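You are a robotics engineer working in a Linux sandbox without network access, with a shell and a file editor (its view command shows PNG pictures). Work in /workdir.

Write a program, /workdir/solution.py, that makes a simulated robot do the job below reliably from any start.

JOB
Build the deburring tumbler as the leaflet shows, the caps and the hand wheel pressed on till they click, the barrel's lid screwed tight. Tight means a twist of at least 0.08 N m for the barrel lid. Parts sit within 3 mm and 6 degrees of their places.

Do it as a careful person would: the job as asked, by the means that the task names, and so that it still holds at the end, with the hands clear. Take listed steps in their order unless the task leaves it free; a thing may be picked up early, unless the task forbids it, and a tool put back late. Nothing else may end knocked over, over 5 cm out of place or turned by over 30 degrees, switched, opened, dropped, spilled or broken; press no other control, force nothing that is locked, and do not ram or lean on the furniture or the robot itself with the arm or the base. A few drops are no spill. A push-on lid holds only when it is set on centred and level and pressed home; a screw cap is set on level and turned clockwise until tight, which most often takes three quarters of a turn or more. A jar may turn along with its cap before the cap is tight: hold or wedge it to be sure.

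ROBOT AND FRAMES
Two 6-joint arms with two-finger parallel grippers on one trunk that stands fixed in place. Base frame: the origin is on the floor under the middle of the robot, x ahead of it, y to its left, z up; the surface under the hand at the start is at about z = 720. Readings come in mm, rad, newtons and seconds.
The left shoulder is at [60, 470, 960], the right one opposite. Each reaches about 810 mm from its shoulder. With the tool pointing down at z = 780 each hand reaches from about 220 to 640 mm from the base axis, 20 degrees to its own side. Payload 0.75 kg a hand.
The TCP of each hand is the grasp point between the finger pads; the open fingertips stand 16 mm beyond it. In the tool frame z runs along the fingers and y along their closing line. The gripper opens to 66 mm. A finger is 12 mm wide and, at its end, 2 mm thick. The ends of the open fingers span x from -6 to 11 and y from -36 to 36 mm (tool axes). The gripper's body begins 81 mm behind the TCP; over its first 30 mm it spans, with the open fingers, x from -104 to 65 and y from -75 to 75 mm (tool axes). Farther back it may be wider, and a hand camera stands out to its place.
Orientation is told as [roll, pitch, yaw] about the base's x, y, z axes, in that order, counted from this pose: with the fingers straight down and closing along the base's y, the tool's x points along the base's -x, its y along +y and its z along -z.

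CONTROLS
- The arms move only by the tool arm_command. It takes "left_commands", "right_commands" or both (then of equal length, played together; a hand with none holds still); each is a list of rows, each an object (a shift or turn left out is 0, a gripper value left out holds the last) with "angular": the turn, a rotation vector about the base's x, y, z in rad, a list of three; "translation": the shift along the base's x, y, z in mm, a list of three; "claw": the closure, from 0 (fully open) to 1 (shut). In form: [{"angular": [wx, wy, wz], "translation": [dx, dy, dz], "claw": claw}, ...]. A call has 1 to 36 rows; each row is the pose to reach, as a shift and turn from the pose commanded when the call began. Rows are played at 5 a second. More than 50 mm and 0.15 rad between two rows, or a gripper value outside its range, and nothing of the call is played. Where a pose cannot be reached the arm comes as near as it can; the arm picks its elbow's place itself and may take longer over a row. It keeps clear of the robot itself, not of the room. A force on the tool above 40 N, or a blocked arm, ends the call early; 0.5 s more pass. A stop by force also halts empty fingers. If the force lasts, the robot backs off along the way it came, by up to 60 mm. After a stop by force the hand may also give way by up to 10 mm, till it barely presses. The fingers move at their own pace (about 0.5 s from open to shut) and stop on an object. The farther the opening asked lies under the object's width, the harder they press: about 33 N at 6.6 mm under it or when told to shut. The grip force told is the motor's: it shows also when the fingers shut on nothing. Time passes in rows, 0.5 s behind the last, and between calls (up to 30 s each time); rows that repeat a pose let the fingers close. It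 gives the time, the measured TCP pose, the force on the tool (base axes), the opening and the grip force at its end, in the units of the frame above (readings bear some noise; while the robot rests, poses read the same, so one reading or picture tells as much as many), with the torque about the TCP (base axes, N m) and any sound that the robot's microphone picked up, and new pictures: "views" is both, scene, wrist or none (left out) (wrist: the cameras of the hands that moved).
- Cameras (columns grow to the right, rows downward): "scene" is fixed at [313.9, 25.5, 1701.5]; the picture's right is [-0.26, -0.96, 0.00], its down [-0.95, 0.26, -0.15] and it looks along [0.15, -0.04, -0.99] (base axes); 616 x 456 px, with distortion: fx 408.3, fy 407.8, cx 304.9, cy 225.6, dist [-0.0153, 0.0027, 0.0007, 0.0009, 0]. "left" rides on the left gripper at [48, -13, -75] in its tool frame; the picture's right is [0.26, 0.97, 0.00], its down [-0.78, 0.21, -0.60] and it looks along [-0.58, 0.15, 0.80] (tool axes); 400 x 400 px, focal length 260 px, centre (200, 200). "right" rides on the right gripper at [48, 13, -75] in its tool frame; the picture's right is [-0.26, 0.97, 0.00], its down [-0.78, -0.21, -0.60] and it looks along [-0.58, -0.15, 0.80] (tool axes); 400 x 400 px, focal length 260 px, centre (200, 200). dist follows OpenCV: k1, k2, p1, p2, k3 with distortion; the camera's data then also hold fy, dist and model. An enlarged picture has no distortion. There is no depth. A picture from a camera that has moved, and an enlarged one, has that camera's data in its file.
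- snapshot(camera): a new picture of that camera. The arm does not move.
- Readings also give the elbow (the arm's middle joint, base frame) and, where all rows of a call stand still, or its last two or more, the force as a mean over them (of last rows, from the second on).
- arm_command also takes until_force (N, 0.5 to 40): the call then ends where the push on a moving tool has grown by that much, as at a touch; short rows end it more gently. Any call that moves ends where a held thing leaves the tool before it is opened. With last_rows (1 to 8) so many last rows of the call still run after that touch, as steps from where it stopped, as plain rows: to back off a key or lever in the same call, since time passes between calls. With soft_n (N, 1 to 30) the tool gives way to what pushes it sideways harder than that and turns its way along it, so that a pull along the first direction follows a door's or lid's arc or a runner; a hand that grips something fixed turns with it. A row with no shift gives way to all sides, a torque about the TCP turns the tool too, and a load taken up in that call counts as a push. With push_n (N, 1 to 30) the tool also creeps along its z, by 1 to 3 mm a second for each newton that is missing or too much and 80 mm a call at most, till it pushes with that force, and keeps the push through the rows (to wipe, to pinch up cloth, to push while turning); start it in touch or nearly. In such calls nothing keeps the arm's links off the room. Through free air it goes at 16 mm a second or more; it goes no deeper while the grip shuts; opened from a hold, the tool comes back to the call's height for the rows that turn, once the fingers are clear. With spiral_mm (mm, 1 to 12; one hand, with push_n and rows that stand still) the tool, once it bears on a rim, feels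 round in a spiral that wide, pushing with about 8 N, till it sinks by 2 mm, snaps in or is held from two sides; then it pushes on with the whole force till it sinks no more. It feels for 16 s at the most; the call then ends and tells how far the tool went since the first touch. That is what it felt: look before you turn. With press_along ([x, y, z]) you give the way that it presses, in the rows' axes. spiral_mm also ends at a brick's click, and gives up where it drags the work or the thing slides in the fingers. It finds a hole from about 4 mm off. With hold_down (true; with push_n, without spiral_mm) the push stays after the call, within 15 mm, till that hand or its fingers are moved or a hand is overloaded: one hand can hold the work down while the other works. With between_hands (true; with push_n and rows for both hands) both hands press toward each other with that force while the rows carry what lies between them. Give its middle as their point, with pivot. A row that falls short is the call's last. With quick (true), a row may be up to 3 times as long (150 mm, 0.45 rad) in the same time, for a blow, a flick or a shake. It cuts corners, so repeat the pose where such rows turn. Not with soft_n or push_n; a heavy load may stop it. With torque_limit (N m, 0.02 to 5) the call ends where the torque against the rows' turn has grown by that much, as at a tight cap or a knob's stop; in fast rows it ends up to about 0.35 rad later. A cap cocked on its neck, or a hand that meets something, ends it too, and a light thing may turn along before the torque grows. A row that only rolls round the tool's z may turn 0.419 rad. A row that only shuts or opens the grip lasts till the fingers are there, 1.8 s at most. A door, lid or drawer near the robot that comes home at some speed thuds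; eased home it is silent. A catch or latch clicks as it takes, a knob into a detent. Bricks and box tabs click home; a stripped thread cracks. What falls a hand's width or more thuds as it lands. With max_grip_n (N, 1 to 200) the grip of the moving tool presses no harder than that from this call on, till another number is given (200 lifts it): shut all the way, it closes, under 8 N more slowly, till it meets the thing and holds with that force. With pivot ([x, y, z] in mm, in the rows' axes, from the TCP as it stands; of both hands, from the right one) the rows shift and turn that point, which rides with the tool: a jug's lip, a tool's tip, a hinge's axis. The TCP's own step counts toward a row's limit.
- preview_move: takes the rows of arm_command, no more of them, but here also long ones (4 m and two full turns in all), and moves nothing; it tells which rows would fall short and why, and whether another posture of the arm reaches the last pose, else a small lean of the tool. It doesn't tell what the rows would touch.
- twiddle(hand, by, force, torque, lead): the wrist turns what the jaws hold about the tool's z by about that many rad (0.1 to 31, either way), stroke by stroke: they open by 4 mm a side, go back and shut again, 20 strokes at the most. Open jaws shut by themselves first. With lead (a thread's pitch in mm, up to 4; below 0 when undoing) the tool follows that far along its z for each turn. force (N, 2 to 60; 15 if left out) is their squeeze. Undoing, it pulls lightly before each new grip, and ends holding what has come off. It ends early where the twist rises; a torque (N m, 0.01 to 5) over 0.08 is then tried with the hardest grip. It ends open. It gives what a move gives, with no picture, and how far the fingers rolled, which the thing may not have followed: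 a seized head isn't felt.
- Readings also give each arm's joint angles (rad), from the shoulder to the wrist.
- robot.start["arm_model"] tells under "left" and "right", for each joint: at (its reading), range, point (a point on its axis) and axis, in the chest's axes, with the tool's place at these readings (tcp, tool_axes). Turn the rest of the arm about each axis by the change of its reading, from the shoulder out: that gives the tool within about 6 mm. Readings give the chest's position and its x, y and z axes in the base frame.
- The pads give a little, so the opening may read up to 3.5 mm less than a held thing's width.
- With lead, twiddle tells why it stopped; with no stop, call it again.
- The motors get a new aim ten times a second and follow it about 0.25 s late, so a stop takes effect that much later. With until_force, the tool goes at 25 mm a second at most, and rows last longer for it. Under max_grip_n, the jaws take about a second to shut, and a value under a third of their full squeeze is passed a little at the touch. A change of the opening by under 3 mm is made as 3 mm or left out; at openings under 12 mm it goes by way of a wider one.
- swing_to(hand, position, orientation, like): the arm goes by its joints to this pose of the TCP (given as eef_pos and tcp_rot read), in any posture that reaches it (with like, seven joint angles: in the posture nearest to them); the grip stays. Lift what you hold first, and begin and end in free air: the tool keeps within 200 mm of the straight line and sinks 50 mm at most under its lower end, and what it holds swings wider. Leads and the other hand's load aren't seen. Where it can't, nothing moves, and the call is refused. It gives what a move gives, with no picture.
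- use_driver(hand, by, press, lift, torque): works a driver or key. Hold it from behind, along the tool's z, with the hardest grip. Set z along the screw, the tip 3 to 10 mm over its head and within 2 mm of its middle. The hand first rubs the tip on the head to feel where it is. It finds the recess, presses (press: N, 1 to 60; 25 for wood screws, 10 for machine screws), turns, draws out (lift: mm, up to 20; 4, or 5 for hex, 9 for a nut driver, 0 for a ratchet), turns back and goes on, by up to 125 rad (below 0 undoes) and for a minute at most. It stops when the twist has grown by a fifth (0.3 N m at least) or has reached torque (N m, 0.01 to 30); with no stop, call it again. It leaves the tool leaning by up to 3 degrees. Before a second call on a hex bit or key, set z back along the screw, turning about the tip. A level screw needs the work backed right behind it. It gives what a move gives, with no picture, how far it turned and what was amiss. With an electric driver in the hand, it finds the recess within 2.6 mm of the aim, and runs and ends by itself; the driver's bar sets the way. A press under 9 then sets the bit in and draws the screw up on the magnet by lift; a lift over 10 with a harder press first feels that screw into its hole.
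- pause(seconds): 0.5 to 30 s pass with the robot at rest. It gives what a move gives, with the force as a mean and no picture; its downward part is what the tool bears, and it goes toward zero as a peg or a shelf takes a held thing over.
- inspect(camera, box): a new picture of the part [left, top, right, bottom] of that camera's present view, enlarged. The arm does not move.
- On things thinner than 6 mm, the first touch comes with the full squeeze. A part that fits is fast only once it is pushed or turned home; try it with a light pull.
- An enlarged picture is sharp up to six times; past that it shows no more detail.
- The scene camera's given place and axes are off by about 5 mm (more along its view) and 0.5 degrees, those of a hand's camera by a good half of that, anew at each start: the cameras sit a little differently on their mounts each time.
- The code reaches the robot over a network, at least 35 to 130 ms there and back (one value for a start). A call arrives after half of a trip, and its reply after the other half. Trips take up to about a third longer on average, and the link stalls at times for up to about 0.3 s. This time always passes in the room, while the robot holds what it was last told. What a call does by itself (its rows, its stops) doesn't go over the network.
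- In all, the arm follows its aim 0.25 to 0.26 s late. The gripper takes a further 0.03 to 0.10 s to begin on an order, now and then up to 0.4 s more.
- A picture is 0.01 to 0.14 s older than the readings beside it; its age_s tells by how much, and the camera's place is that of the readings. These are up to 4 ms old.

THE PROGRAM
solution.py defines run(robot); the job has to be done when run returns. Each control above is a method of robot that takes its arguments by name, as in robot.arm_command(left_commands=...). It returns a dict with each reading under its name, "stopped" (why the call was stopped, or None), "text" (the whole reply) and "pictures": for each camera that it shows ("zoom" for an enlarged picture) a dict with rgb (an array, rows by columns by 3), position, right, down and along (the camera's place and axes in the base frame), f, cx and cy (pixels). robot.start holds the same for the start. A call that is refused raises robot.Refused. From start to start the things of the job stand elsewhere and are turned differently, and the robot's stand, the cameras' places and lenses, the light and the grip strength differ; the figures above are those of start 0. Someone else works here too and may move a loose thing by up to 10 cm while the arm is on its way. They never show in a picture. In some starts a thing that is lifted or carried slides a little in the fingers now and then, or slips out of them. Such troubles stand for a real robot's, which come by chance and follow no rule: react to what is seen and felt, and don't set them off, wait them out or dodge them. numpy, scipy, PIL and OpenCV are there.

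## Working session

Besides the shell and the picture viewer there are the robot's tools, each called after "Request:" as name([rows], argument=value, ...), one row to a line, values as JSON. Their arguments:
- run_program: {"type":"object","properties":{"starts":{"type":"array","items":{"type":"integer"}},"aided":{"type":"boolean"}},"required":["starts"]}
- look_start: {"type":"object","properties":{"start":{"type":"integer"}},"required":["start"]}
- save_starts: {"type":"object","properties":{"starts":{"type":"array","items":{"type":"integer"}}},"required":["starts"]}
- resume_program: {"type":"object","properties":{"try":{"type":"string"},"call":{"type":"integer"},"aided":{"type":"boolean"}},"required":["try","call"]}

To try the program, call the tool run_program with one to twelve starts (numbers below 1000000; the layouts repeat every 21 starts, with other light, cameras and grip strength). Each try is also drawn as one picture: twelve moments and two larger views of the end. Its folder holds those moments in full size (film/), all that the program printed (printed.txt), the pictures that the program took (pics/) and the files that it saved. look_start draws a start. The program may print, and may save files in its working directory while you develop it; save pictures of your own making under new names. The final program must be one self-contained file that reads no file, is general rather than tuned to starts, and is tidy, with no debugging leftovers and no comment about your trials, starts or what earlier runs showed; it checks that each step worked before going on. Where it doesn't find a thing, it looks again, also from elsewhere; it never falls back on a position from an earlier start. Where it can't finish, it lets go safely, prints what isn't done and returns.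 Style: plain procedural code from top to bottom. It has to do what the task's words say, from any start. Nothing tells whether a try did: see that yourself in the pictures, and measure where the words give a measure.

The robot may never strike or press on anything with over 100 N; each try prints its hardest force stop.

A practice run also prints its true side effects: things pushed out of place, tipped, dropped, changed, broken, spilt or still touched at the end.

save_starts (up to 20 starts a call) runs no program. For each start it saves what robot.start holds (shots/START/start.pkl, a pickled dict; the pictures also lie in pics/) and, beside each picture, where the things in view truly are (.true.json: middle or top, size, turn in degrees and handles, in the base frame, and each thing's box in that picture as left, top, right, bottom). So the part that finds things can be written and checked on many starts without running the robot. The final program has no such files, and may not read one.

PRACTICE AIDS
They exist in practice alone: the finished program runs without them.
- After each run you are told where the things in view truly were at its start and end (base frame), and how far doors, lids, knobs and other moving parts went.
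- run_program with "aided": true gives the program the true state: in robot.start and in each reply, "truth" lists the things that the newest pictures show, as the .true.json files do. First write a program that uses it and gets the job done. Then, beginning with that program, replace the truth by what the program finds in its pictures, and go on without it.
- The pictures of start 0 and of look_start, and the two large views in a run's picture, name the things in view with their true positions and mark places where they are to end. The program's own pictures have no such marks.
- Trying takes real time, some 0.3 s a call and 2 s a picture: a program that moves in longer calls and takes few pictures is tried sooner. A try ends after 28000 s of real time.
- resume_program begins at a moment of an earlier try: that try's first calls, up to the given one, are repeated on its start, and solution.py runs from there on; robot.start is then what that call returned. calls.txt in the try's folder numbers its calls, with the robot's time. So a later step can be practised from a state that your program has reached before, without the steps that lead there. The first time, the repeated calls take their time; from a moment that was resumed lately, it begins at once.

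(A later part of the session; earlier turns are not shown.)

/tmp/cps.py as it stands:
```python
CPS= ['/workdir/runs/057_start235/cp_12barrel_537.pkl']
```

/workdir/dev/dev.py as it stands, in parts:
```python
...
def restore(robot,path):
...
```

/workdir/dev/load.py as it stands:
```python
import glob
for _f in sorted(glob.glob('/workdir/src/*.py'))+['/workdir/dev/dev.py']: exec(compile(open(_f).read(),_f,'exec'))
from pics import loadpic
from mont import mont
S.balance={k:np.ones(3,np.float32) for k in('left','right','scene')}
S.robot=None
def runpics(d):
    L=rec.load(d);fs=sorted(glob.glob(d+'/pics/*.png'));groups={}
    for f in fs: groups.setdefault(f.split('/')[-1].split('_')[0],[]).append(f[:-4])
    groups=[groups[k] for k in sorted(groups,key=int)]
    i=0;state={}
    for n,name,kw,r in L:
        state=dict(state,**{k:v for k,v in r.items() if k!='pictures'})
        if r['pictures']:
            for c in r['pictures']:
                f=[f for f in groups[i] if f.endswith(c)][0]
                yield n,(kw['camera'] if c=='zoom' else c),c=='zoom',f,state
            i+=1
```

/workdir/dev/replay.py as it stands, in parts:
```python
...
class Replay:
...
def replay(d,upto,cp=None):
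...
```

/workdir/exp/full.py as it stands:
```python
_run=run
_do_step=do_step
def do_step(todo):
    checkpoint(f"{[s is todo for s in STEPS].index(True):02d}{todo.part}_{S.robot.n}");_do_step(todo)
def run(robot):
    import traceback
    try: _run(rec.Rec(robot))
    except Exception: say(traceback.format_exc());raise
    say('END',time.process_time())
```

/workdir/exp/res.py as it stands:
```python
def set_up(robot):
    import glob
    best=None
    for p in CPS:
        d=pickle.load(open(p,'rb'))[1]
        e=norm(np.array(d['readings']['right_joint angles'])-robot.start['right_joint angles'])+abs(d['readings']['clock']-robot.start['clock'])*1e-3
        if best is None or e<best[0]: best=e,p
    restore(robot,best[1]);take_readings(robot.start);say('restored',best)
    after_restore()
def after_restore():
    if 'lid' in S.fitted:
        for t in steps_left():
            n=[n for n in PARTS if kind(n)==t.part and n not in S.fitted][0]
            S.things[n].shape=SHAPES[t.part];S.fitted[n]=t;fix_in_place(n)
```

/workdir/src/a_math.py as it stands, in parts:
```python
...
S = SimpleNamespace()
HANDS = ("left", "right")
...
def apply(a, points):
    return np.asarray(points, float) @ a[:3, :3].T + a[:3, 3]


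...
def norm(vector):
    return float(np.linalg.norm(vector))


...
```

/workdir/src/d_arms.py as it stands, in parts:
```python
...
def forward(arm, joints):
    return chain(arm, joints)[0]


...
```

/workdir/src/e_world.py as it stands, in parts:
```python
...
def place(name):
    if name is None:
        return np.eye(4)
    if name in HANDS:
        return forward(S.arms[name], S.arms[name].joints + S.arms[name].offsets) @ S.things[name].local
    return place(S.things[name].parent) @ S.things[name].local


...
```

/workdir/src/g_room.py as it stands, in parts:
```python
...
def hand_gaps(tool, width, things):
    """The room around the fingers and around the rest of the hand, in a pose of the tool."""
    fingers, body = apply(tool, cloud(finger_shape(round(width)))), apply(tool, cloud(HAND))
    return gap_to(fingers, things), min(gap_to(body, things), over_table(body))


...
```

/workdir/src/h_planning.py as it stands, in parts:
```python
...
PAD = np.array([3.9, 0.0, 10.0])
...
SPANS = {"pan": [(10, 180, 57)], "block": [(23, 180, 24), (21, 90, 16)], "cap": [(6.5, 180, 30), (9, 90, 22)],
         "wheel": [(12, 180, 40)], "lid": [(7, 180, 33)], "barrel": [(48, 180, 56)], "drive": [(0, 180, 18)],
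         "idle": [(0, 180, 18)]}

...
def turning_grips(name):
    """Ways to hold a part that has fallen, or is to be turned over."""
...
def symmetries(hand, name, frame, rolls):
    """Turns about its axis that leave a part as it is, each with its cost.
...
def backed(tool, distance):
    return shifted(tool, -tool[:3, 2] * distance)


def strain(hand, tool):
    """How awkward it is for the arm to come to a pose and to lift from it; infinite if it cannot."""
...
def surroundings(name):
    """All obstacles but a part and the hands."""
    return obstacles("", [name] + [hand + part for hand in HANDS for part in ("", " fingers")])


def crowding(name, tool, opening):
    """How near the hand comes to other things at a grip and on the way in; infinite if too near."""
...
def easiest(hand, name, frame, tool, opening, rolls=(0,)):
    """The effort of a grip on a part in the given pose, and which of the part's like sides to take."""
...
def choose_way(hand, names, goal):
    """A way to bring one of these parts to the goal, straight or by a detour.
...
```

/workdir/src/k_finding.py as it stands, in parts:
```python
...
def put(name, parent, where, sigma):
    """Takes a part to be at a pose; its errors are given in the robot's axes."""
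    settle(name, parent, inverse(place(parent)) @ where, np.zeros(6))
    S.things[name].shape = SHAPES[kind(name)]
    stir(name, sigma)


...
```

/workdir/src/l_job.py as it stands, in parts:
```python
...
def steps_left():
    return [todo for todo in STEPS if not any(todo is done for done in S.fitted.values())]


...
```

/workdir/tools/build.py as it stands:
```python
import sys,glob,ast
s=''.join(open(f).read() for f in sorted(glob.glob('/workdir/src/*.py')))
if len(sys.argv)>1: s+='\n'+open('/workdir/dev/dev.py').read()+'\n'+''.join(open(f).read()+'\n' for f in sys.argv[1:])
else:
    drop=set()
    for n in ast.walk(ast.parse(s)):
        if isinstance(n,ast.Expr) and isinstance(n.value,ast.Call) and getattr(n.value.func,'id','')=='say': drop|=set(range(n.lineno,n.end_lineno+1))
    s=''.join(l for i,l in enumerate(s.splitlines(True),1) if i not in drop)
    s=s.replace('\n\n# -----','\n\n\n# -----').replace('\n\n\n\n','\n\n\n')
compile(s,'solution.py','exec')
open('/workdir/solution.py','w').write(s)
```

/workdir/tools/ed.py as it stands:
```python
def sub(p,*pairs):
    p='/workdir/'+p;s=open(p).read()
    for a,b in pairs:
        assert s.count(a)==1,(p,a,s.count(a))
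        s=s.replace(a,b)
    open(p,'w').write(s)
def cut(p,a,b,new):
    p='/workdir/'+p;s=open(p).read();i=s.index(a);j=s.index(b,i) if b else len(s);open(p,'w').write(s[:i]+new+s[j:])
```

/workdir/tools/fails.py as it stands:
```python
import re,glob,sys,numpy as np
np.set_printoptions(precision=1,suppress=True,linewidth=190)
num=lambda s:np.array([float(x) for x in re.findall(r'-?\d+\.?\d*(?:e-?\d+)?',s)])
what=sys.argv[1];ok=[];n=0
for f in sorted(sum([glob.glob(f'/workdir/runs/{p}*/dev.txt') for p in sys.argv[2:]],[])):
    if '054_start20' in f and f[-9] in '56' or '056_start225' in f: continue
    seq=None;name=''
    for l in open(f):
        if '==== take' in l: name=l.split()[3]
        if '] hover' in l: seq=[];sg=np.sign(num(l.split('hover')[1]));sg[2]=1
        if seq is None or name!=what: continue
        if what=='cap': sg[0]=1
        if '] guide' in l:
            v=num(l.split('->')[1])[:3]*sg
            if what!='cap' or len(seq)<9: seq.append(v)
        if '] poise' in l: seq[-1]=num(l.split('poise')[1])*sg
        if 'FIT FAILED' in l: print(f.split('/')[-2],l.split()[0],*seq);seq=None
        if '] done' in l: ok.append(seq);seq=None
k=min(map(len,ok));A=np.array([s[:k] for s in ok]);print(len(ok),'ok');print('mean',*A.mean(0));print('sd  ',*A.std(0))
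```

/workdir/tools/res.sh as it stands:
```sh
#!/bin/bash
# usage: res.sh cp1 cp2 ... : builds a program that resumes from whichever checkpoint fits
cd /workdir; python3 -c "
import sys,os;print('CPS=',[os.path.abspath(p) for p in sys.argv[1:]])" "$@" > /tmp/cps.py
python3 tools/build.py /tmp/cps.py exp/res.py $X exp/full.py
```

View /workdir/runs/061_start265/film/11_738s.png

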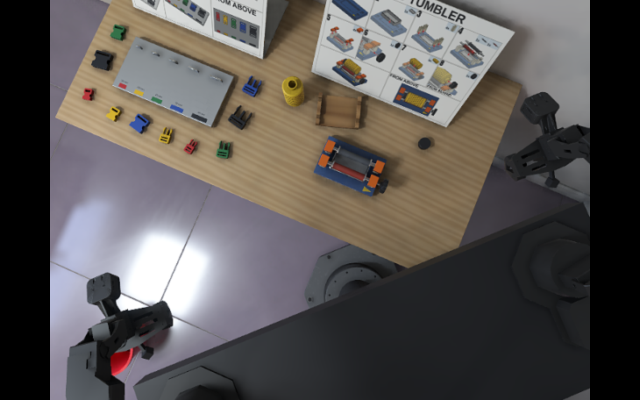

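```bash
cd /workdir && cat src/k_finding.py
```

```text
# ---------------------------------------------------------------- finding things

# For each kind of part: its colour, and the least and the most area that shows it from above.
KINDS = {"barrel": ("yellow", 1200, 9000), "pan": ("pale", 3000, 9500), "drive": ("red", 700, 2600),
         "idle": ("grey", 1100, 3600), "wheel": ("black", 600, 2200), "lid": ("black", 400, 1600),
         "cap": ("orange", 180, 2200), "block": ("pale", 90, 2600)}
ALIKE = {"wheel": "lid", "lid": "wheel"}
PARTS = ["barrel", "pan", "drive", "idle", "wheel", "lid"] \
    + [f"{part} {n}" for part in ("cap", "block") for n in range(1, 5)]
WORK_AREA = corners([-400, -190, 0], [330, 200, 0])


def on_table(position, rotation):
    """A pose relative to the table, from a position and axes in the robot's frame."""
    return inverse(place("table")) @ pose(position, rotation)


def outline(view, shape, where):
    mask = np.zeros(view.image.shape[:2], np.uint8)
    for body in shape.bodies:
        points = apply(where, body)
        if apply(inverse(view.place), points)[:, 2].min() > 5:
            cv2.fillConvexPoly(mask, cv2.convexHull(np.round(project(view, points) * 8).astype(np.int32)), 1, shift=3)
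    return mask


def grown(mask, pixels):
    return cv2.dilate(mask, cv2.getStructuringElement(cv2.MORPH_ELLIPSE, (2 * int(pixels) + 1,) * 2))


def patches(view, mask, height):
    """The outline and the area of each patch of a mask, laid on a level over the table.  What is far off is left out."""
    result, steep = [], unit(rays(view, np.indices(mask.shape)[::-1].transpose(1, 2, 0)))[..., 2] < -0.3
    for contour in cv2.findContours((mask * steep).astype(np.uint8), cv2.RETR_EXTERNAL, cv2.CHAIN_APPROX_SIMPLE)[0]:
        if len(contour) > 3:
            points = on_level(view, contour[:, 0], place("table")[2, 3] + height)[:, :2].astype(np.float32)
            result.append((points, cv2.contourArea(points)))
    return sorted(result, key=lambda patch: -patch[1])


def balance_colours(view):
    """Judges a camera's colour cast by the wood around the base."""
    spots = np.array([[x, y, 0] for x in range(-260, 261, 10) for y in range(-160, 161, 10) if abs(x) > 110 or abs(y) > 80])
    view.place = place(view.camera + " camera")
    pixels = project(view, apply(place("base"), spots))
    colours = lookup(cv2.blur(view.image, (3, 3)), pixels[in_frame(view, pixels)][None])[0] + 1
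    colours = colours[colours[:, 1] > 0.6 * np.median(colours[:, 1])]
    factors = (WOOD / np.median(colours / colours[:, 1:2], axis=0)).astype(np.float32)
    S.balance[view.camera] = S.balance[view.camera] * factors
    view.image, view.maps = view.image * factors, {}


def scene_view(points=None):
    """A picture from the scene camera: all of its view, or the part that holds the points."""
    view = snapshot("scene") if points is None else close_up("scene", points)
    view.place = place("scene camera")
    return view


def base_view():
    return scene_view(apply(place("base"), corners([-110, -60, 0], [110, 60, 60])))


def arrow_at(view, spot):
    """How much a spot on the base looks like its arrow: yellow, with blue all round."""
    view.place = place(view.camera + " camera")
    middle_ring, outer_ring = (project(view, apply(place("base"), circle(radius, 20, (1, 0), (0, 1))[None, :, :3] + spot))
                               for radius in (2, 12))
    warm = 1 - lookup(likeness(view, "blue"), middle_ring) - lookup(likeness(view, "grey"), middle_ring)
    return max(warm.mean(), 0) * lookup(likeness(view, "blue"), outer_ring).mean() ** 2


def find_base(view):
    """The base is the blue patch of its size.  An arrow marks its front side, which else is taken to face the robot."""
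    view.place = place(view.camera + " camera")
    red, _, blue = cv2.split(cv2.GaussianBlur(view.image, (0, 0), 1.0) + 4)
    bluish = (blue - red) / (blue + red)
    for points, _ in patches(view, bluish > np.median(bluish) + 0.2, 20):
        centre, (length, width), angle = cv2.minAreaRect(points)
        if abs(max(length, width) - 180) > 22 or abs(min(length, width) - 116) > 20:
            continue
        frame = on_table([*centre, place("table")[2, 3]], turn(Z * (angle + 90 * (width > length)) * DEG))
        settle("base", "table", frame, spread([6, 6, 0.03], [0.03, 0.03, 3]), BASE)
        balance_colours(view)
        if view.camera == "scene":
            view = base_view()
        if not seen(view, "base", 0.4):
            return False
        facing = place("base")[:3, 1] @ unit(place("base")[:3, 3] - S.arms["left"].shoulder)
        if arrow_at(view, [-66, 43, 0]) > arrow_at(view, [66, -43, 0]) + 0.25 * facing:
            relabel("base", pose(rotation=turn(Z * np.pi)))
        return True
    return False


def seek_base():
    """Looks for the base with the scene camera, and failing that with each hand's."""
    if find_base(scene_view()):
        return
    for hand, side in zip(HANDS, (0, -150)):
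        found = view_from(hand, np.array([480, side, TABLE]), 0, 0, 320) and find_base(snapshot(hand))
        park(hand)
        if found:
            if hand not in S.calibrated:
                stir("base", spread([12, 12, 0], [0, 0, 2]))
            balance_colours(scene_view())
            observe(base_view(), "base")
            return
    raise Trouble("the base is not to be seen")


def sides(points):
    """Start, direction and length of the straight sides of a patch, which lies to their left."""
    ends = cv2.approxPolyDP(points, 7, True)[::int(np.sign(cv2.contourArea(points, True))), 0].astype(float)
    ends = np.c_[ends, np.full(len(ends), place("table")[2, 3])]
    return [(a, unit(b - a), norm(b - a)) for a, b in zip(ends, np.roll(ends, -1, axis=0))]


def find_edge(view):
    """Finds the table's edge before the left arm."""
    wood = cv2.morphologyEx((likeness(view, "wood") > 0.5).astype(np.uint8), cv2.MORPH_OPEN, np.ones((3, 3)))
    table = cv2.convexHull(patches(view, wood, 0)[0][0])
    inward = place("base")[:3, 3] - S.arms["left"].shoulder
    start, along, _ = max(sides(table), key=lambda side: side[2] * (np.cross(Z, side[1]) @ inward))
    settle("edge", "table", on_table(start, turn(Z * heading(along))), np.zeros(6))


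def find_leaflet(view, shortest):
    """Finds the leaflet by its foot: the nearest long side of a pale patch behind the base, with wood before it."""
    view.place, fronts = place(view.camera + " camera"), []
    for points, area in patches(view, likeness(view, "pale") > 0.5, 0):
        for start, along, length in sides(points) if area > 12000 else ():
            before = start + along * length * np.array([[0.25], [0.5], [0.75]]) - np.cross(Z, along) * 12
            behind = np.cross(Z, along) @ (start - place("base")[:3, 3])
            if shortest < length < 460 and 70 < behind < 330 and along @ place("edge")[:3, 0] > 0.8 \
                    and lookup(likeness(view, "wood"), project(view, before[None])).max() > 0.5:
                fronts.append((norm(before[1] - place("base")[:3, 3]), start, along, length))
    if fronts:
        _, start, along, length = min(fronts, key=lambda front: front[0])
        foot = on_table(start + along * max(length / 2, 202), turn(Z * heading(along)))
        settle("leaflet", "table", foot, np.zeros(6), LEAFLET)
    return bool(fronts)


def find_surroundings():
    view = scene_view()
    find_edge(view)
    find_leaflet(view, 250)


def agreement(view, part, where, blockers):
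    """How well a part's outline holds its colour, and nothing but that."""
    shape, tint = SHAPES[part], KINDS[part][0]
    colour = likeness(view, tint) if part != "drive" else np.maximum(likeness(view, tint), likeness(view, "grey"))
    inside = outline(view, shape, where)
    around = grown(inside, 3 * view.focal / norm(where[:3, 3] - view.place[:3, 3]) + 1) - inside
    clear = sum((outline(view, *blocker) for blocker in blockers), 0 * inside) == 0
    return float(colour[(inside > 0) & clear].sum() / (((inside > 0) & clear).sum() + 1)
                 - colour[(around > 0) & clear].sum() / (((around > 0) & clear).sum() + 1))


def blotches(view, part, blockers):
    """Middle, direction, area and length of each patch of a part's colour that lies outside the blockers."""
    taken = grown(sum(outline(view, *blocker) for blocker in blockers), 2)
    mask = ((likeness(view, KINDS[part][0]) > 0.4) & (taken == 0)).astype(np.uint8)
    result = []
    for points, area in patches(view, cv2.morphologyEx(mask, cv2.MORPH_CLOSE, np.ones((3, 3))), 20):
        centre, (length, width), angle = cv2.minAreaRect(points)
        spot = np.r_[centre, place("table")[2, 3] + 20]
        if apply(inverse(place("edge")), spot)[1] > 0 and norm(spot - place("base")[:3, 3]) < 550:
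            result.append((spot, (angle + 90 * (width > length)) * DEG, area, max(length, width)))
    return result


def likely_spots(view, part, blockers):
    """Middle and direction of the patches that have a part's size.  The idle roller may also lie beside the other."""
    (_, least, most), spots = KINDS[part], []
    for spot, direction, area, length in blotches(view, part, blockers):
        stretch = 1 / unit(view.place[:3, 3] - spot)[2] ** 2
        if least < area < most * stretch and length < (2.3 * SHAPES[part].radius + 10) * stretch:
            spots.append((spot, direction))
    if part == "idle" and "drive" in loose_parts():
        centre, along = place("drive")[:3, 3], place("drive")[:3, 2]
        spots += [(centre + side * np.cross(Z, along), heading(along)) for side in (50, -50)]
    return spots


def scene_view_of(spot, reach):
    return scene_view(spot + corners([-reach, -reach, 0], [reach, reach, 0]))


def fit_part(view, part, spot, direction, blockers):
    """The score and the pose of a part that stands at a spot; a roller lies on its rest."""
    shape, options = SHAPES[part], []
    for yaw in {"drive": (0, 180), "block": range(0, 180, 15), "cap": range(0, 180, 15)}.get(part, (0,)):
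        frame = pose(Z * (place("table")[2, 3] + 20 * (part in ROLLERS)), turn(Z * (direction + yaw * DEG)) @ RESTS[part][0])
        centre = apply(frame, shape.middle if part != "drive" else 0 * X)
        frame = shifted(frame, on_level(view, project(view, spot), centre[2]) - centre)
        sigma = spread([4, 4, 0.1], [0.1, 0.1, 0.1 if part in ROUND else 6])
        errors = lever(pose(apply(frame, shape.middle)), frame[:3, 3]) * sigma
        change, _, share, _ = match(view, shape, frame, errors @ errors.T, blockers)
        frame = nudged(frame, change)
        options.append((share + agreement(view, part, frame, blockers), frame))
    return max(options, key=lambda option: option[0])


def find_parts(names, overview):
    """Finds loose parts in a picture of the table.  Gives the names of those that it did not find."""
    camera = overview.camera
    overview.place = place(camera + " camera")
    missing = []
    for part in KINDS:
        wanted, radius = [name for name in names if kind(name) == part], SHAPES[part].radius
        blockers = [(thing.shape, place(name)) for name, thing in S.things.items()
                    if thing.shape and name not in ("rest", camera)]
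        found = []
        for spot, direction in likely_spots(overview, part, blockers) if wanted else ():
            view = scene_view_of(spot, radius + 10) if camera == "scene" else overview
            near = [(shape, where) for shape, where in blockers
                    if norm(apply(where, shape.middle) - spot) < shape.radius + 3 * radius + 30]
            score, frame = fit_part(view, part, spot, direction, near)
            say(part, apply(inverse(place("base")), spot), score)
            if score > 1.0 and (part not in ALIKE or score > fit_part(view, ALIKE[part], spot, direction, near)[0]):
                found.append((score, frame, view))
        found.sort(key=lambda option: -option[0])
        sigma = spread([4, 4, 0.3 if part in ROLLERS else 0.03], [0.03, 0.03, 4 * (part not in ROUND)])
        for name, (_, frame, view) in zip(wanted, found):
            put(name, "table", frame, sigma)
            observe(view, name)
        missing += wanted[len(found):]
    if "rest" not in S.things and set(ROLLERS) <= set(loose_parts()):
        drive, idle = S.things["drive"].local, S.things["idle"].local
        rest = pose((drive[:3, 3] + idle[:3, 3]) * [0.5, 0.5, 0], turn(Z * heading(drive[:3, 2])))
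        settle("rest", "table", rest, np.zeros(6), REST)
    return missing


def search_table(names):
    """Looks for loose parts with the hands' cameras.  Gives the names of those that it did not find."""
    for hand, x, y in (("left", -190, -60), ("right", 170, -60), ("right", 170, 90), ("right", -60, 60), ("left", 0, -120)):
        if names and view_from(hand, apply(place("base"), [x, y, 0]), 0, 0, 260):
            names = find_parts(names, hand_view(hand))
            park(hand)
    return names


def long_shaft(view):
    """How surely a picture shows the drive roller's long shaft at the end where it is thought to be, from -2 to 2."""
    observe(view, "drive")
    eye, vote = view.place[:3, 3], 0.0
    for end in (1, -1):
        axis = apply(place("drive"), np.arange(86, 101, 2)[:, None] * Z * end)
        across = unit(np.cross(axis[0] - eye, place("drive")[:3, 2]))
        pixels = project(view, np.array([axis, axis + 8 * across, axis - 8 * across]))
        steel, *beside = lookup(likeness(view, "grey"), pixels)
        in_sight = in_frame(view, pixels).all(0) & ~hidden(eye, axis, in_the_way(view, "drive"), 3)
        vote += end * np.mean(in_sight * (steel * (1 - np.maximum(*beside)) - (1 - steel)))
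    say("long shaft", view.camera, round(vote, 2))
    return vote


def orient_drive():
    """Makes sure which end of the drive roller is the long one."""
    vote = long_shaft(scene_view_of(place("drive")[:3, 3], 110))
    for hand, azimuth in (("right", 0.5), ("left", 0), ("right", -0.5)):
        if abs(vote) < 1.3 and view_from(hand, place("drive")[:3, 3], azimuth, 0, 260):
            vote += long_shaft(hand_view(hand))
            park(hand)
    if vote < 0:
        relabel("drive", pose(rotation=turn(X * np.pi)))


def put(name, parent, where, sigma):
    """Takes a part to be at a pose; its errors are given in the robot's axes."""
    settle(name, parent, inverse(place(parent)) @ where, np.zeros(6))
    S.things[name].shape = SHAPES[kind(name)]
    stir(name, sigma)


def forget(name):
    """Takes a part's place to be unknown.  Gives where it was last."""
    if name not in S.things:
        return place("base")[:3, 3]
    last = apply(place(name), SHAPES[kind(name)].middle)
    adopt(name, "table")
    S.things[name].shape = None
    return last


# ---------------------------------------------------------------- finding a part that has fallen

def relief(name, spots):
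    """The height of whatever else lies under each of the spots."""
    heights = np.full(spots.shape[:-1], place("table")[2, 3])
    for shape, back, _ in surroundings(name):
        for planes in shape.solids:
            normals = planes[:, :3] @ back[:3, :3]
            rise = np.where(abs(normals[:, 2]) < 1e-6, 1e-6, normals[:, 2])
            levels = -(spots @ normals[:, :2].T + planes[:, :3] @ back[:3, 3] + planes[:, 3]) / rise
            top, bottom = levels[..., rise > 0].min(-1), levels[..., rise < 0].max(-1)
            heights = np.where(top > bottom, np.maximum(heights, top), heights)
    return heights


def ways_to_lie(name, spot, rest, count):
    """Axes with which a part may lie flat or lean on something near a spot, each with the places of its middle."""
    shape, random = SHAPES[kind(name)], np.random.default_rng(0)
    half, flat = int(shape.radius) + 30, count // 8
    heights = relief(name, spot[:2] + np.mgrid[-half:half + 1, -half:half + 1].transpose(1, 2, 0))
    shifts = np.mgrid[-28:29:4, -28:29:4].reshape(2, -1).T
    points = np.vstack([cloud(shape)[::len(cloud(shape)) // 150 + 1], *shape.bodies]) - shape.middle
    for index in range(count):
        tilt = np.r_[random.normal(size=2), 0] * min(0.3, 12 / shape.radius) * (index >= flat)
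        rotation = turn(tilt) @ turn(Z * 2 * np.pi * (index + random.random() * (index >= flat)) / flat) @ rest
        turned = points @ rotation.T
        cells = shifts[:, None] + np.round(turned[:, :2]).astype(int) + half
        levels = (heights[cells[..., 0], cells[..., 1]] - turned[:, 2]).max(1)
        keep = (levels + turned[:, 2].min() > place("table")[2, 3] + 0.5) | (index < flat)
        if keep.any():
            yield rotation, np.c_[spot[:2] + shifts, levels][keep]


def resemblance(view, part, rotation, places):
    """How well a picture shows a part with these axes, for each place of its middle."""
    shape, centre = SHAPES[part], places.mean(0)
    rows = visible_edges(view, shape, pose(centre - rotation @ shape.middle, rotation), [], margin=-1000)
    points, tangents, inward, weight = (row[::len(row) // 60 + 1] for row in rows)
    normals = edge_geometry(view, points, tangents, inward, centre)[1]
    blur = round(2 * view.focal / norm(centre - view.place[:3, 3]))
    pixels = project(view, points + (places - centre)[:, None])
    return edge_scores(view, blur, KINDS[part][0], pixels, normals) @ weight / weight.sum()


def fit_fallen(views, part, frame):
    """The score and the pose of a part, fitted in several pictures from a guess."""
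    shape, scores = SHAPES[part], []
    errors = lever(pose(apply(frame, shape.middle)), frame[:3, 3]) * spread(3, 2 + 100 / shape.radius)
    covariance = errors @ errors.T
    for view in views * 2:
        covariance = covariance + errors @ errors.T / 25
        change, evidence, share, _ = match(view, shape, frame, covariance, view.blockers)
        frame, covariance = nudged(frame, change), np.linalg.inv(np.linalg.inv(covariance) + evidence)
        scores.append(share + agreement(view, part, frame, view.fingers))
    return np.mean(scores[len(views):]), frame


def views_of(name):
    """Pictures of the spot where a part is thought to be, from the scene camera and from two sides."""
    spot, radius = middle(name), S.things[name].shape.radius
    views = [scene_view_of(spot, radius + 70)]
    views[0].blockers, views[0].fingers = in_the_way(views[0], name), []
    for hand in sorted(HANDS, key=lambda hand: norm(spot - S.arms[hand].shoulder)):
        for azimuth in (0.6, -0.6):
            if len(views) < 3 and view_from(hand, spot, azimuth, 0, 170 + radius / 2):
                view = hand_view(hand)
                observe(view, "base")
                view.place, view.blockers = place(hand + " camera"), in_the_way(view, name)
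                view.fingers = [(finger_shape(S.arms[hand].width), place(hand))]
                views.append(view)
        park(hand)
    return views


def lay_to_rest(name, frame):
    """Takes a part to lie in a pose, or flat on the table if it nearly does so."""
    part, rotation, sigma = kind(name), frame[:3, :3], spread(1.5, 3)
    centre = apply(frame, SHAPES[part].middle)
    if part in ROUND + ROLLERS:
        rotation = rotation @ turn(Z * np.arctan2(rotation[2, 1], rotation[2, 0]))
    frame = pose(centre - rotation @ SHAPES[part].middle, rotation)
    for up in [side * axis for axis in np.eye(3) for side in (1, -1) if angle_between(rotation @ axis * side, Z) < 9 * DEG]:
        flat = shifted(resting(part, turn_onto(rotation @ up, Z) @ rotation), [*centre[:2], place("table")[2, 3]])
        if centre[2] - apply(flat, SHAPES[part].middle)[2] < 3:
            frame, sigma = flat, spread([1.5, 1.5, 0.03], [0.03, 0.03, 3])
    put(name, "table", frame, sigma)


def track_down(name, last):
    """Finds a part however it lies, beginning near where it was last.  Tells whether it found it."""
    part, shape, best = kind(name), SHAPES[kind(name)], (0.0, None)
    family = {"pale", "grey", "black"} if KINDS[part][0] in ("pale", "grey", "black") else {KINDS[part][0]}
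    known = [(thing.shape, place(other)) for other, thing in S.things.items() if thing.shape and other != "base"
             and (KINDS[kind(other)][0] in family if other in PARTS else other != "rest" or part not in ROLLERS)]
    spots = [spot for spot, _, area, _ in blotches(scene_view(apply(place("base"), WORK_AREA)), part, known)
             if KINDS[part][1] / 2 < area < KINDS[part][2] * 1.5]
    for spot in sorted(spots, key=lambda spot: norm(spot - last))[:3] + [np.r_[last[:2], place("table")[2, 3] + 20]]:
        put(name, "table", pose(spot - shape.middle), np.zeros(6))
        try:
            views = views_of(name)
        finally:
            forget(name)
        for rest in RESTS[part]:
            guesses = []
            for rotation, places in ways_to_lie(name, spot, rest, 1600 // len(RESTS[part])):
                scores = sum(resemblance(view, part, rotation, places) for view in views)
                guesses.append((scores.max(), pose(places[scores.argmax()] - rotation @ shape.middle, rotation)))
            guesses.sort(key=lambda guess: -guess[0])
            fits = [fit_fallen(views, part, frame) for _, frame in guesses[:20 // len(RESTS[part])]]
            say("track", name, len(views), round(guesses[0][0], 2), [round(fit[0], 2) for fit in fits])
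            best = max([best] + fits, key=lambda fit: fit[0])
        if best[0] > 1.25:
            break
    if best[0] > 1.0:
        lay_to_rest(name, best[1])
        say("tracked", name, round(best[0], 2), inbase(name), true(name))
    return best[0] > 1.0
```

```bash
cd /workdir && cat > /tmp/t2.py <<'EOF'
exec(open('/workdir/dev/replay.py').read())
d='runs/061_start265'
r=Replay(d,549)
restore(r,d+'/cp_12barrel_549.pkl')
for h in HANDS:
    a=S.arms[h]
    print(h,a.shoulder,a.wrist,a.upper,a.lower,norm(a.upper)+norm(a.lower),a.limits.round(2).tolist(),a.offsets.round(3))
    for j3 in (2.4,2.5,2.6,2.62,2.7,2.8,2.9,3.0,3.1):
        j=np.array([0,1.2,j3,0,0,0]);print(j3,round(norm(apply(forward(a,j),a.wrist)-a.shoulder),1),end='; ')
    print()
print(place('barrel')[:3,3],place('rest').round(2),place('leaflet').round(2))
EOF
python3 /tmp/t2.py 2>&1 | cut -c1-400; grep -n "out of reach" -r runs/06*/dev.txt runs/05[5-7]*/dev.txt | head; python3 tools/fails.py 2>&1 | tail -15 | cut -c1-200
```

```text
left [ 59.99 470.19 960.  ] [  -0.1     0.1  -199.73] [ 59.54   0.05 300.  ] [  0.03  -0.01 300.02] 605.8623514743019 [[-3.05, 3.05], [-1.82, 1.22], [0.03, 3.11], [-3.05, 3.05], [-1.83, 2.2], [-3.05, 3.05]] [ 0.01 -0.    0.   -0.   -0.03 -0.02]
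2.4 273.7; 2.5 246.4; 2.6 218.4; 2.62 212.8; 2.7 189.9; 2.8 160.9; 2.9 131.6; 3.0 101.9; 3.1 72.0; 
right [  59.81 -469.81  960.  ] [  -0.06   -0.06 -199.72] [ 59.59   0.02 300.03] [  0.08  -0.07 300.02] 605.9183201680612 [[-3.05, 3.05], [-1.82, 1.22], [0.03, 3.11], [-3.05, 3.05], [-1.83, 2.2], [-3.05, 3.05]] [-0.   -0.    0.01 -0.02  0.01 -0.01]
2.4 273.8; 2.5 246.4; 2.6 218.4; 2.62 212.8; 2.7 189.9; 2.8 161.0; 2.9 131.6; 3.0 101.9; 3.1 72.0; 
[739.72 -46.1  719.36] [[  -0.48    0.88    0.    651.08]
 [  -0.88   -0.48    0.   -146.43]
 [   0.      0.      1.    719.36]
 [   0.      0.      0.      1.  ]] [[  -0.7     0.71    0.    636.65]
 [  -0.71   -0.7     0.   -270.73]
 [   0.      0.      1.    719.36]
 [   0.      0.      0.      1.  ]]
Traceback (most recent call last):
  File "/workdir/tools/fails.py", line 4, in <module>
    what=sys.argv[1];ok=[];n=0
         ~~~~~~~~^^^
IndexError: list index out of range
```

```bash
cd /workdir && cat > /tmp/t1.py <<'EOF'
exec(open('/workdir/dev/replay.py').read())
import time
d='runs/061_start252'
r=Replay(d,554)
restore(r,d+'/cp_12barrel_554.pkl')
name='barrel'
SPANS['barrel']=[(48,180,56),(22,180,56),(70,180,56)]
G=turning_grips(name)
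print(len(G))
for hand in HANDS:
    for g in G:
        res=[]
        for ch,c in symmetries(hand,name,place(name),(0,10,-10,20,-20,30,-30,40,-40)):
            tool=place(name)@ch@g.approach
            st=strain(hand,tool)
            if st<np.inf:
                things=surroundings(name)
                gaps=np.min([hand_gaps(backed(tool, back), g.opening, things) for back in (0, 20, 40)], axis=0)
                res.append((round(c*15),round(float(st),1),gaps.round(1).tolist(),round(crowding(name,tool,66),1),tool[:3,2].round(2).tolist()))
        if res: print(hand,g.cost,round(apply(g.tool,PAD)[2]),res[:2])
EOF
python3 /tmp/t1.py 2>&1 | cut -c1-300 | head -50
python3 - <<'EOF'
import numpy as np
B=np.array([[656,-2],[628,3],[611,-21],[668,-62],[634,6],[658,15],[649,-44],[662,-75],[614,-3],[648,40],[666,59],[642,-56],[692,-47],[667,22],[622,-43],[677,37],[604,-3],[636,11],[646,36],[650,-119]])
r=np.random.default_rng(0);n=20000
p=B[r.integers(0,20,n)]+(lambda a,d:np.c_[np.cos(a)*d,np.sin(a)*d])(r.uniform(-1.6,1.6,n)-0.1,r.uniform(50,100,n))
q=B[r.integers(0,20,n)]+(lambda a,d:np.c_[np.cos(a)*d,np.sin(a)*d])(r.uniform(-3.14,3.14,n),r.uniform(50,100,n))
for p in(p,q):
    D=np.minimum(np.linalg.norm(p-[60,470],axis=1),np.linalg.norm(p-[60,-470],axis=1))
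    print([(t,round((D>t).mean(),2)) for t in(777,787,800,820,835)])
EOF
```

```text
172
right 0.0 48 [(40, 2.3, [-3.7, -2.5], inf, [0.71, 0.24, -0.66])]
right 0.625 47 [(40, 2.1, [-4.7, -1.3], inf, [0.71, 0.24, -0.66])]
right 1.25 46 [(40, 1.8, [-3.2, 0.3], inf, [0.71, 0.24, -0.66])]
right 0.0 48 [(40, 2.2, [-4.0, 8.0], inf, [0.53, 0.41, -0.74])]
right 0.625 47 [(40, 2.0, [-3.9, 9.9], inf, [0.53, 0.41, -0.74])]
right 1.25 47 [(40, 1.7, [-4.4, 11.7], inf, [0.53, 0.41, -0.74])]
right 0.0 48 [(40, 2.2, [-5.0, 2.5], inf, [0.53, 0.41, -0.74])]
right 0.625 47 [(40, 1.9, [-4.4, 4.3], inf, [0.53, 0.41, -0.74])]
right 1.25 47 [(40, 1.7, [-4.0, 6.2], inf, [0.53, 0.41, -0.74])]
right 0.0 48 [(40, 2.4, [-4.3, -3.7], inf, [0.71, 0.24, -0.66])]
right 0.625 47 [(40, 2.1, [-4.6, -2.8], inf, [0.71, 0.24, -0.66])]
right 1.25 46 [(40, 1.9, [-3.4, -1.5], inf, [0.71, 0.24, -0.66])]
right 1.25 18 [(40, 2.9, [-9.7, -7.4], inf, [0.84, 0.05, -0.54])]
right 0.0 22 [(30, 3.1, [-4.9, -7.9], inf, [0.65, 0.13, -0.75]), (40, 1.4, [-7.5, -7.8], inf, [0.71, 0.24, -0.66])]
right 0.625 21 [(30, 2.9, [-5.2, -7.5], inf, [0.65, 0.13, -0.75]), (40, 1.2, [-8.3, -6.2], inf, [0.71, 0.24, -0.66])]
right 1.25 20 [(30, 2.6, [-4.3, -5.4], inf, [0.65, 0.13, -0.75]), (40, 1.0, [-7.6, -6.0], inf, [0.71, 0.24, -0.66])]
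right 0.0 22 [(30, 3.2, [-1.0, 0.3], inf, [0.46, 0.29, -0.84]), (40, 1.0, [-2.1, -1.3], inf, [0.53, 0.41, -0.74])]
right 0.625 21 [(30, 3.0, [-0.9, 2.4], inf, [0.46, 0.29, -0.84]), (40, 0.7, [-2.2, -1.5], inf, [0.53, 0.41, -0.74])]
right 1.25 21 [(30, 2.7, [0.5, 4.5], inf, [0.46, 0.29, -0.84]), (40, 0.6, [-1.4, 0.3], inf, [0.53, 0.41, -0.74])]
right 0.0 22 [(40, 3.3, [2.5, 14.6], np.float64(2.3), [0.31, 0.56, -0.77])]
right 0.625 22 [(40, 3.1, [2.9, 15.0], np.float64(2.1), [0.31, 0.56, -0.77])]
right 1.25 22 [(40, 2.8, [3.3, 15.4], np.float64(1.9), [0.31, 0.56, -0.77])]
right 1.25 22 [(40, 2.9, [3.5, 19.2], np.float64(1.7), [0.31, 0.56, -0.77])]
right 0.0 22 [(40, 0.9, [-1.0, 3.9], inf, [0.53, 0.41, -0.74])]
right 0.625 21 [(30, 3.0, [-0.8, 4.7], inf, [0.46, 0.29, -0.84]), (40, 0.7, [-1.3, 3.9], inf, [0.53, 0.41, -0.74])]
right 1.25 21 [(30, 2.8, [-1.1, 5.8], inf, [0.46, 0.29, -0.84]), (40, 0.5, [-1.4, 3.9], inf, [0.53, 0.41, -0.74])]
right 0.0 22 [(30, 3.1, [-6.2, -5.0], inf, [0.65, 0.13, -0.75]), (40, 1.5, [-7.6, -8.0], inf, [0.71, 0.24, -0.66])]
right 0.625 21 [(30, 2.9, [-6.0, -5.1], inf, [0.65, 0.13, -0.75]), (40, 1.3, [-7.2, -7.7], inf, [0.71, 0.24, -0.66])]
right 1.25 20 [(30, 2.6, [-4.8, -4.3], inf, [0.65, 0.13, -0.75]), (40, 1.2, [-6.4, -7.3], inf, [0.71, 0.24, -0.66])]
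right 0.0 22 [(40, 3.4, [-10.0, -6.9], inf, [0.84, 0.05, -0.54])]
right 0.625 20 [(40, 3.2, [-9.9, -6.9], inf, [0.84, 0.05, -0.54])]
right 1.25 18 [(40, 2.9, [-9.8, -6.4], inf, [0.84, 0.05, -0.54])]
right 0.0 70 [(40, 3.2, [-4.8, -3.4], inf, [0.71, 0.24, -0.66])]
right 0.625 69 [(40, 2.9, [-4.9, -3.5], inf, [0.71, 0.24, -0.66])]
right 1.25 68 [(40, 2.7, [-4.8, -4.3], inf, [0.71, 0.24, -0.66])]
right 0.625 69 [(40, 3.2, [-5.0, 14.0], inf, [0.53, 0.41, -0.74])]
right 1.25 69 [(40, 2.9, [-4.5, 15.9], inf, [0.53, 0.41, -0.74])]
right 1.25 69 [(40, 2.9, [-4.5, 7.3], inf, [0.53, 0.41, -0.74])]
right 0.0 70 [(40, 3.2, [-4.6, -2.1], inf, [0.71, 0.24, -0.66])]
right 0.625 69 [(40, 3.0, [-4.9, -2.6], inf, [0.71, 0.24, -0.66])]
right 1.25 68 [(40, 2.7, [-5.0, -2.8], inf, [0.71, 0.24, -0.66])]
[(777, np.float64(0.33)), (787, np.float64(0.23)), (800, np.float64(0.13)), (820, np.float64(0.04)), (835, np.float64(0.01))]
[(777, np.float64(0.17)), (787, np.float64(0.12)), (800, np.float64(0.07)), (820, np.float64(0.02)), (835, np.float64(0.0))]
```

```bash
cd /workdir && python3 - <<'EOF'
exec(open('/workdir/tools/ed.py').read())
sub('src/h_planning.py',
('''         "wheel": [(12, 180, 40)], "lid": [(7, 180, 33)], "barrel": [(48, 180, 56)], "drive": [(0, 180, 18)],
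         "idle": [(0, 180, 18)]}''',
'''         "wheel": [(12, 180, 40)], "lid": [(7, 180, 33)], "drive": [(0, 180, 18)], "idle": [(0, 180, 18)],
         "barrel": [(48, 180, 56), (70, 180, 56), (22, 180, 56)]}'''),
('''    result = []
    for hand in hands:
        for grip in choices:
            effort, side = easiest(hand, name, start, grip.approach, grip.opening, (0, 10, -10, 20, -20))
''','''    result, rolls = [], (0, 10, -10, 20, -20) + ((30, -30, 40, -40) if name == "barrel" else ())
    for hand in hands:
        for grip in choices:
            effort, side = easiest(hand, name, start, grip.approach, grip.opening, rolls)
'''))
EOF
cat > /tmp/t1.py <<'EOF'
exec(open('/workdir/dev/replay.py').read())
import time
d='runs/061_start252'
r=Replay(d,554)
restore(r,d+'/cp_12barrel_554.pkl')
name='barrel'
todo=steps_left()[0];goal=place('base')@todo.coming
def show(p):
    print(p.hand,round(p.effort,1),p.detour,'pad',apply(p.grip.tool,PAD).round(),'dir',p.grip.tool[:3,2].round(2),'goal',p.goal[:3,3].round(),p.goal[:3,2].round(2))
for k in range(4):
    t=time.time();p=choose_way('right',[name],goal);show(p);print(time.time()-t)
    if not p.detour: break
    put(name,'table',p.goal,np.zeros(6))
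EOF
python3 /tmp/t1.py 2>&1 | cut -c1-300 | tail
```

```text
right 16.2 True pad [ 0.  0. 22.] dir [ 1. -0. -0.] goal [422. -34. 747.] [-1.    0.08  0.  ]
30.683881282806396
right 1.5 False pad [ 0.  0. 66.] dir [-0.99  0.   -0.14] goal [ 466. -134.  774.] [0.66 0.67 0.34]
0.04502463340759277
```

```bash
cd /workdir && tools/res.sh runs/061_start252/cp_12barrel_554.pkl && sed -n 552,556p runs/061_start252/calls.txt | cut -c1-120
```

```text
552 772.8 s arm_command
553 772.9 s snapshot
554 777.4 s arm_command
555 791.8 s arm_command
556 792.8 s arm_command
```

Request:
resume_program(try="061_start252", call=554, aided=true)

```text
start 252: the program ran to its end; ended at 1314 s after 321 calls; force stops 0; side effects: none; picture: runs/062_start252/film.png
truly, at the start (base frame, mm): chip pan middle [379.0, -64.0, 730.0], turned -126.0 degrees; bearing block middle [683.0, 98.0, 743.0], turned -109.0 degrees; bearing block middle [523.0, 125.0, 743.0], turned -179.0 degrees; bearing block middle [619.0, 89.0, 743.0], turned -125.0 degrees; bearing block middle [457.0, 10.0, 743.0], turned -121.0 degrees; drive roller middle [603.0, -161.0, 740.0], turned 140.0 degrees; idle roller middle [648.0, -185.0, 740.0], turned 140.0 degrees; tumbler barrel middle [656.0, -2.0, 769.0], turned 37.0 degrees; bearing cap middle [267.0, -239.0, 726.0], turned -147.0 degrees; bearing cap middle [300.0, -119.0, 726.0], turned -108.0 degrees; bearing cap middle [317.0, -218.0, 726.0], turned -96.0 degrees; bearing cap middle [376.0, -181.0, 726.0], turned -143.0 degrees; hand wheel middle [364.0, -267.0, 729.0], turned 16.0 degrees; barrel lid middle [534.0, -291.0, 727.0], turned 32.0 degrees; leaflet middle [710.0, -328.0, 853.0], turned -135.0 degrees; tumbler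 base middle [491.0, -110.0, 730.0], turned -135.0 degrees
truly, at the end (base frame, mm): chip pan middle [489.0, -111.0, 740.0], turned -136.0 degrees; bearing block middle [526.0, -47.0, 753.0], turned -136.0 degrees; bearing block middle [556.0, -78.0, 753.0], turned -136.0 degrees; bearing block middle [422.0, -146.0, 753.0], turned -136.0 degrees; bearing block middle [452.0, -177.0, 753.0], turned -136.0 degrees; drive roller middle [466.0, -104.0, 767.0], turned 134.0 degrees; idle roller middle [503.0, -127.0, 767.0], turned 134.0 degrees; tumbler barrel middle [493.0, -108.0, 797.0], turned -46.0 degrees; bearing cap middle [452.0, -177.0, 773.0], turned 44.0 degrees; bearing cap middle [422.0, -146.0, 773.0], turned -136.0 degrees; bearing cap middle [526.0, -47.0, 773.0], turned 44.0 degrees; bearing cap middle [556.0, -78.0, 773.0], turned -136.0 degrees; hand wheel middle [401.0, -166.0, 767.0], turned 134.0 degrees; barrel lid middle [525.0, -77.0, 797.0], turned 134.0 degrees; leaflet middle [710.0, -328.0, 853.0], turned -135.0 degrees; tumbler base middle [489.0, -112.0, 730.0], turned -136.0 degrees
Trouble: the barrel is not between the fingers
Trouble: the lid is no longer where it was
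The tumbler is built.
```

```bash
cd /workdir && grep -v "obs \|in place" runs/062_start252/dev.txt | cut -c1-200 | head -50
```

```text
[554] restored (0.0, '/workdir/runs/061_start252/cp_12barrel_554.pkl')
[565] track barrel 2 0.65 [np.float64(0.62), np.float64(0.56), np.float64(0.44), np.float64(0.65), np.float64(0.63), np.float64(0.64), np.float64(0.62), np.float64(0.44), np.float64(0.64), np.float64(
[565] track barrel 2 1.02 [np.float64(1.6), np.float64(1.61), np.float64(1.6), np.float64(1.6), np.float64(1.6), np.float64(1.6), np.float64(1.57), np.float64(1.54), np.float64(1.3), np.float64(1.3)]
[565] tracked barrel 1.61 [-126.02   39.41   27.97  -58.01  -75.8   -58.  ] TRUE tumbler barrel [-139.3   85.6   28. ] yaw 59.0 tilt 90 base [491.0, -110.0, 730.0] -135.0
[565] survey [('barrel', '[-126.02   39.41   27.97  -58.01  -75.8   -58.  ]'), ('lid', '[  98.53  157.97   -0.02    0.01   -0.02 -128.84]')]
[565] checkpoint 12barrel_565
[565] ==== take barrel right True 56 16.2 [-126.02   39.41   27.97  -58.01  -75.8   -58.  ]
[578]    !! None ['right hand out of reach, approached as far as the arm can: row 1 (row 1: joint 2 at its end (1 is at the shoulder); short by 9.0 mm and 0.017 rad)']
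[579]    !! None ['right hand out of reach, approached as far as the arm can: row 1 (row 1: joint 2 at its end (1 is at the shoulder); short by 16.0 mm and 0.017 rad)']
[580]    !! None ['right hand out of reach, approached as far as the arm can: row 1 (row 1: joint 2 at its end (1 is at the shoulder); short by 15.0 mm and 0.017 rad)']
[581]    !! None ['right hand out of reach, approached as far as the arm can: row 1 (row 1: joint 2 at its end (1 is at the shoulder); short by 14.0 mm and 0.017 rad)']
[582]    !! None ['right hand out of reach, approached as far as the arm can: row 1 (row 1: joint 2 at its end (1 is at the shoulder); short by 13.0 mm and 0.017 rad)']
[584] TROUBLE the barrel is not between the fingers
[598] track barrel 2 0.67 [np.float64(0.55), np.float64(0.56), np.float64(0.56), np.float64(0.58), np.float64(0.68), np.float64(0.76), np.float64(0.61), np.float64(0.57), np.float64(0.55), np.float64(
[598] track barrel 2 0.94 [np.float64(1.43), np.float64(1.43), np.float64(1.6), np.float64(1.59), np.float64(1.59), np.float64(1.59), np.float64(1.27), np.float64(1.59), np.float64(1.19), np.float64(1
[598] tracked barrel 1.6 [-124.72   38.11   27.97  -54.23  -77.66  -54.23] TRUE tumbler barrel [-143.6   83.1   28. ] yaw 63.0 tilt 90 base [489.0, -112.0, 730.0] -136.0
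[598] survey [('barrel', '[-124.72   38.11   27.97  -54.23  -77.66  -54.23]'), ('lid', '[  94.39  160.2    -0.01    0.01   -0.01 -127.51]')]
[598] checkpoint 12barrel_598
[598] ==== take barrel right True 56 16.2 [-124.72   38.11   27.97  -54.23  -77.66  -54.23]
[609] hold barrel True [ 0.09 -0.23  1.91  0.02 -0.04  0.37]
[611] hold barrel True [ 0.07 -0.27  1.72  0.02  0.1   0.48]
[618] ==== take barrel right False 56 1.5 [   1.14 -100.52   28.13   38.24   83.97  -38.24]
[628] hold barrel True [-0.63 -0.22 -1.05  0.01  0.52 -0.07]
[630] hold barrel True [-0.78 -0.14 -0.27 -0.   -0.1  -0.  ]
[632] hold barrel True [-0.8  -0.09 -0.24 -0.01 -0.06  0.04]
[635] hover [0.79 0.58 5.92]
[636] guide [0, 0, 0] (0, 0, 0) -> [-0.4  -0.45 -0.56] [11.26 -1.04  2.6 ]
[637] swivel [ 5.04 -0.74  6.12] [-8.6, -7.0, 3.2]
[638] swivel [ 1.79 -0.27 -1.39] [-9.9, -8.7, 5.8]
[639] swivel [ 0.54  0.2  -1.86] [-9.0, -8.3, 11.1]
[643] done barrel TRUE tumbler barrel [-7.1 -0.1 77. ] yaw 134.0 tilt 90 base [489.0, -112.0, 730.0] -136.0
[643] checkpoint 13lid_643
[643] ==== take lid right True 33 5.4 [  94.4   160.21   -0.01    0.01   -0.01 -127.49]
[654] hold lid True [ 0.46 -0.12 -1.21  0.    0.23 -0.01]
[656] hold lid True [ 0.69 -0.12 -1.54 -0.01  2.61 -0.01]
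[663] ==== take lid left False 33 4.0 [  -0.5  -138.71   -0.02   -0.01   -0.01    9.85]
[667] TROUBLE the lid is no longer where it was
[676] lid [-343.52   -4.83   19.94] 0.43419308674571633
[677] lid [-367.37  219.83   19.91] 0.45752177738814603
[678] lid [ -70.3  -112.09   20.  ] 1.638699509523161
[679] lid [-346.76   92.55   19.93] 0.37909578053410753
[679] survey [('lid', '[ -73.31 -110.99   -0.      0.01   -0.01 -127.37]')]
[679] checkpoint 13lid_679
[679] ==== take lid left True 33 5.4 [ -73.31 -110.99   -0.      0.01   -0.01 -127.37]
[690] hold lid True [-1.08  0.03 -0.79 -0.05  0.35  0.02]
[692] hold lid True [-1.07  0.03 -0.84 -0.08  0.5   0.03]
[700] ==== take lid left False 33 4.0 [  62.52 -137.      0.03    0.     -0.01 -105.1 ]
[711] hold lid True [ 1.19 -0.02 -0.62 -0.   -0.02  0.  ]
[713] hold lid True [ 1.26 -0.02 -0.76 -0.03  0.13  0.08]
[715] hold lid True [ 1.33 -0.04 -0.89 -0.04  0.03  0.12]
```

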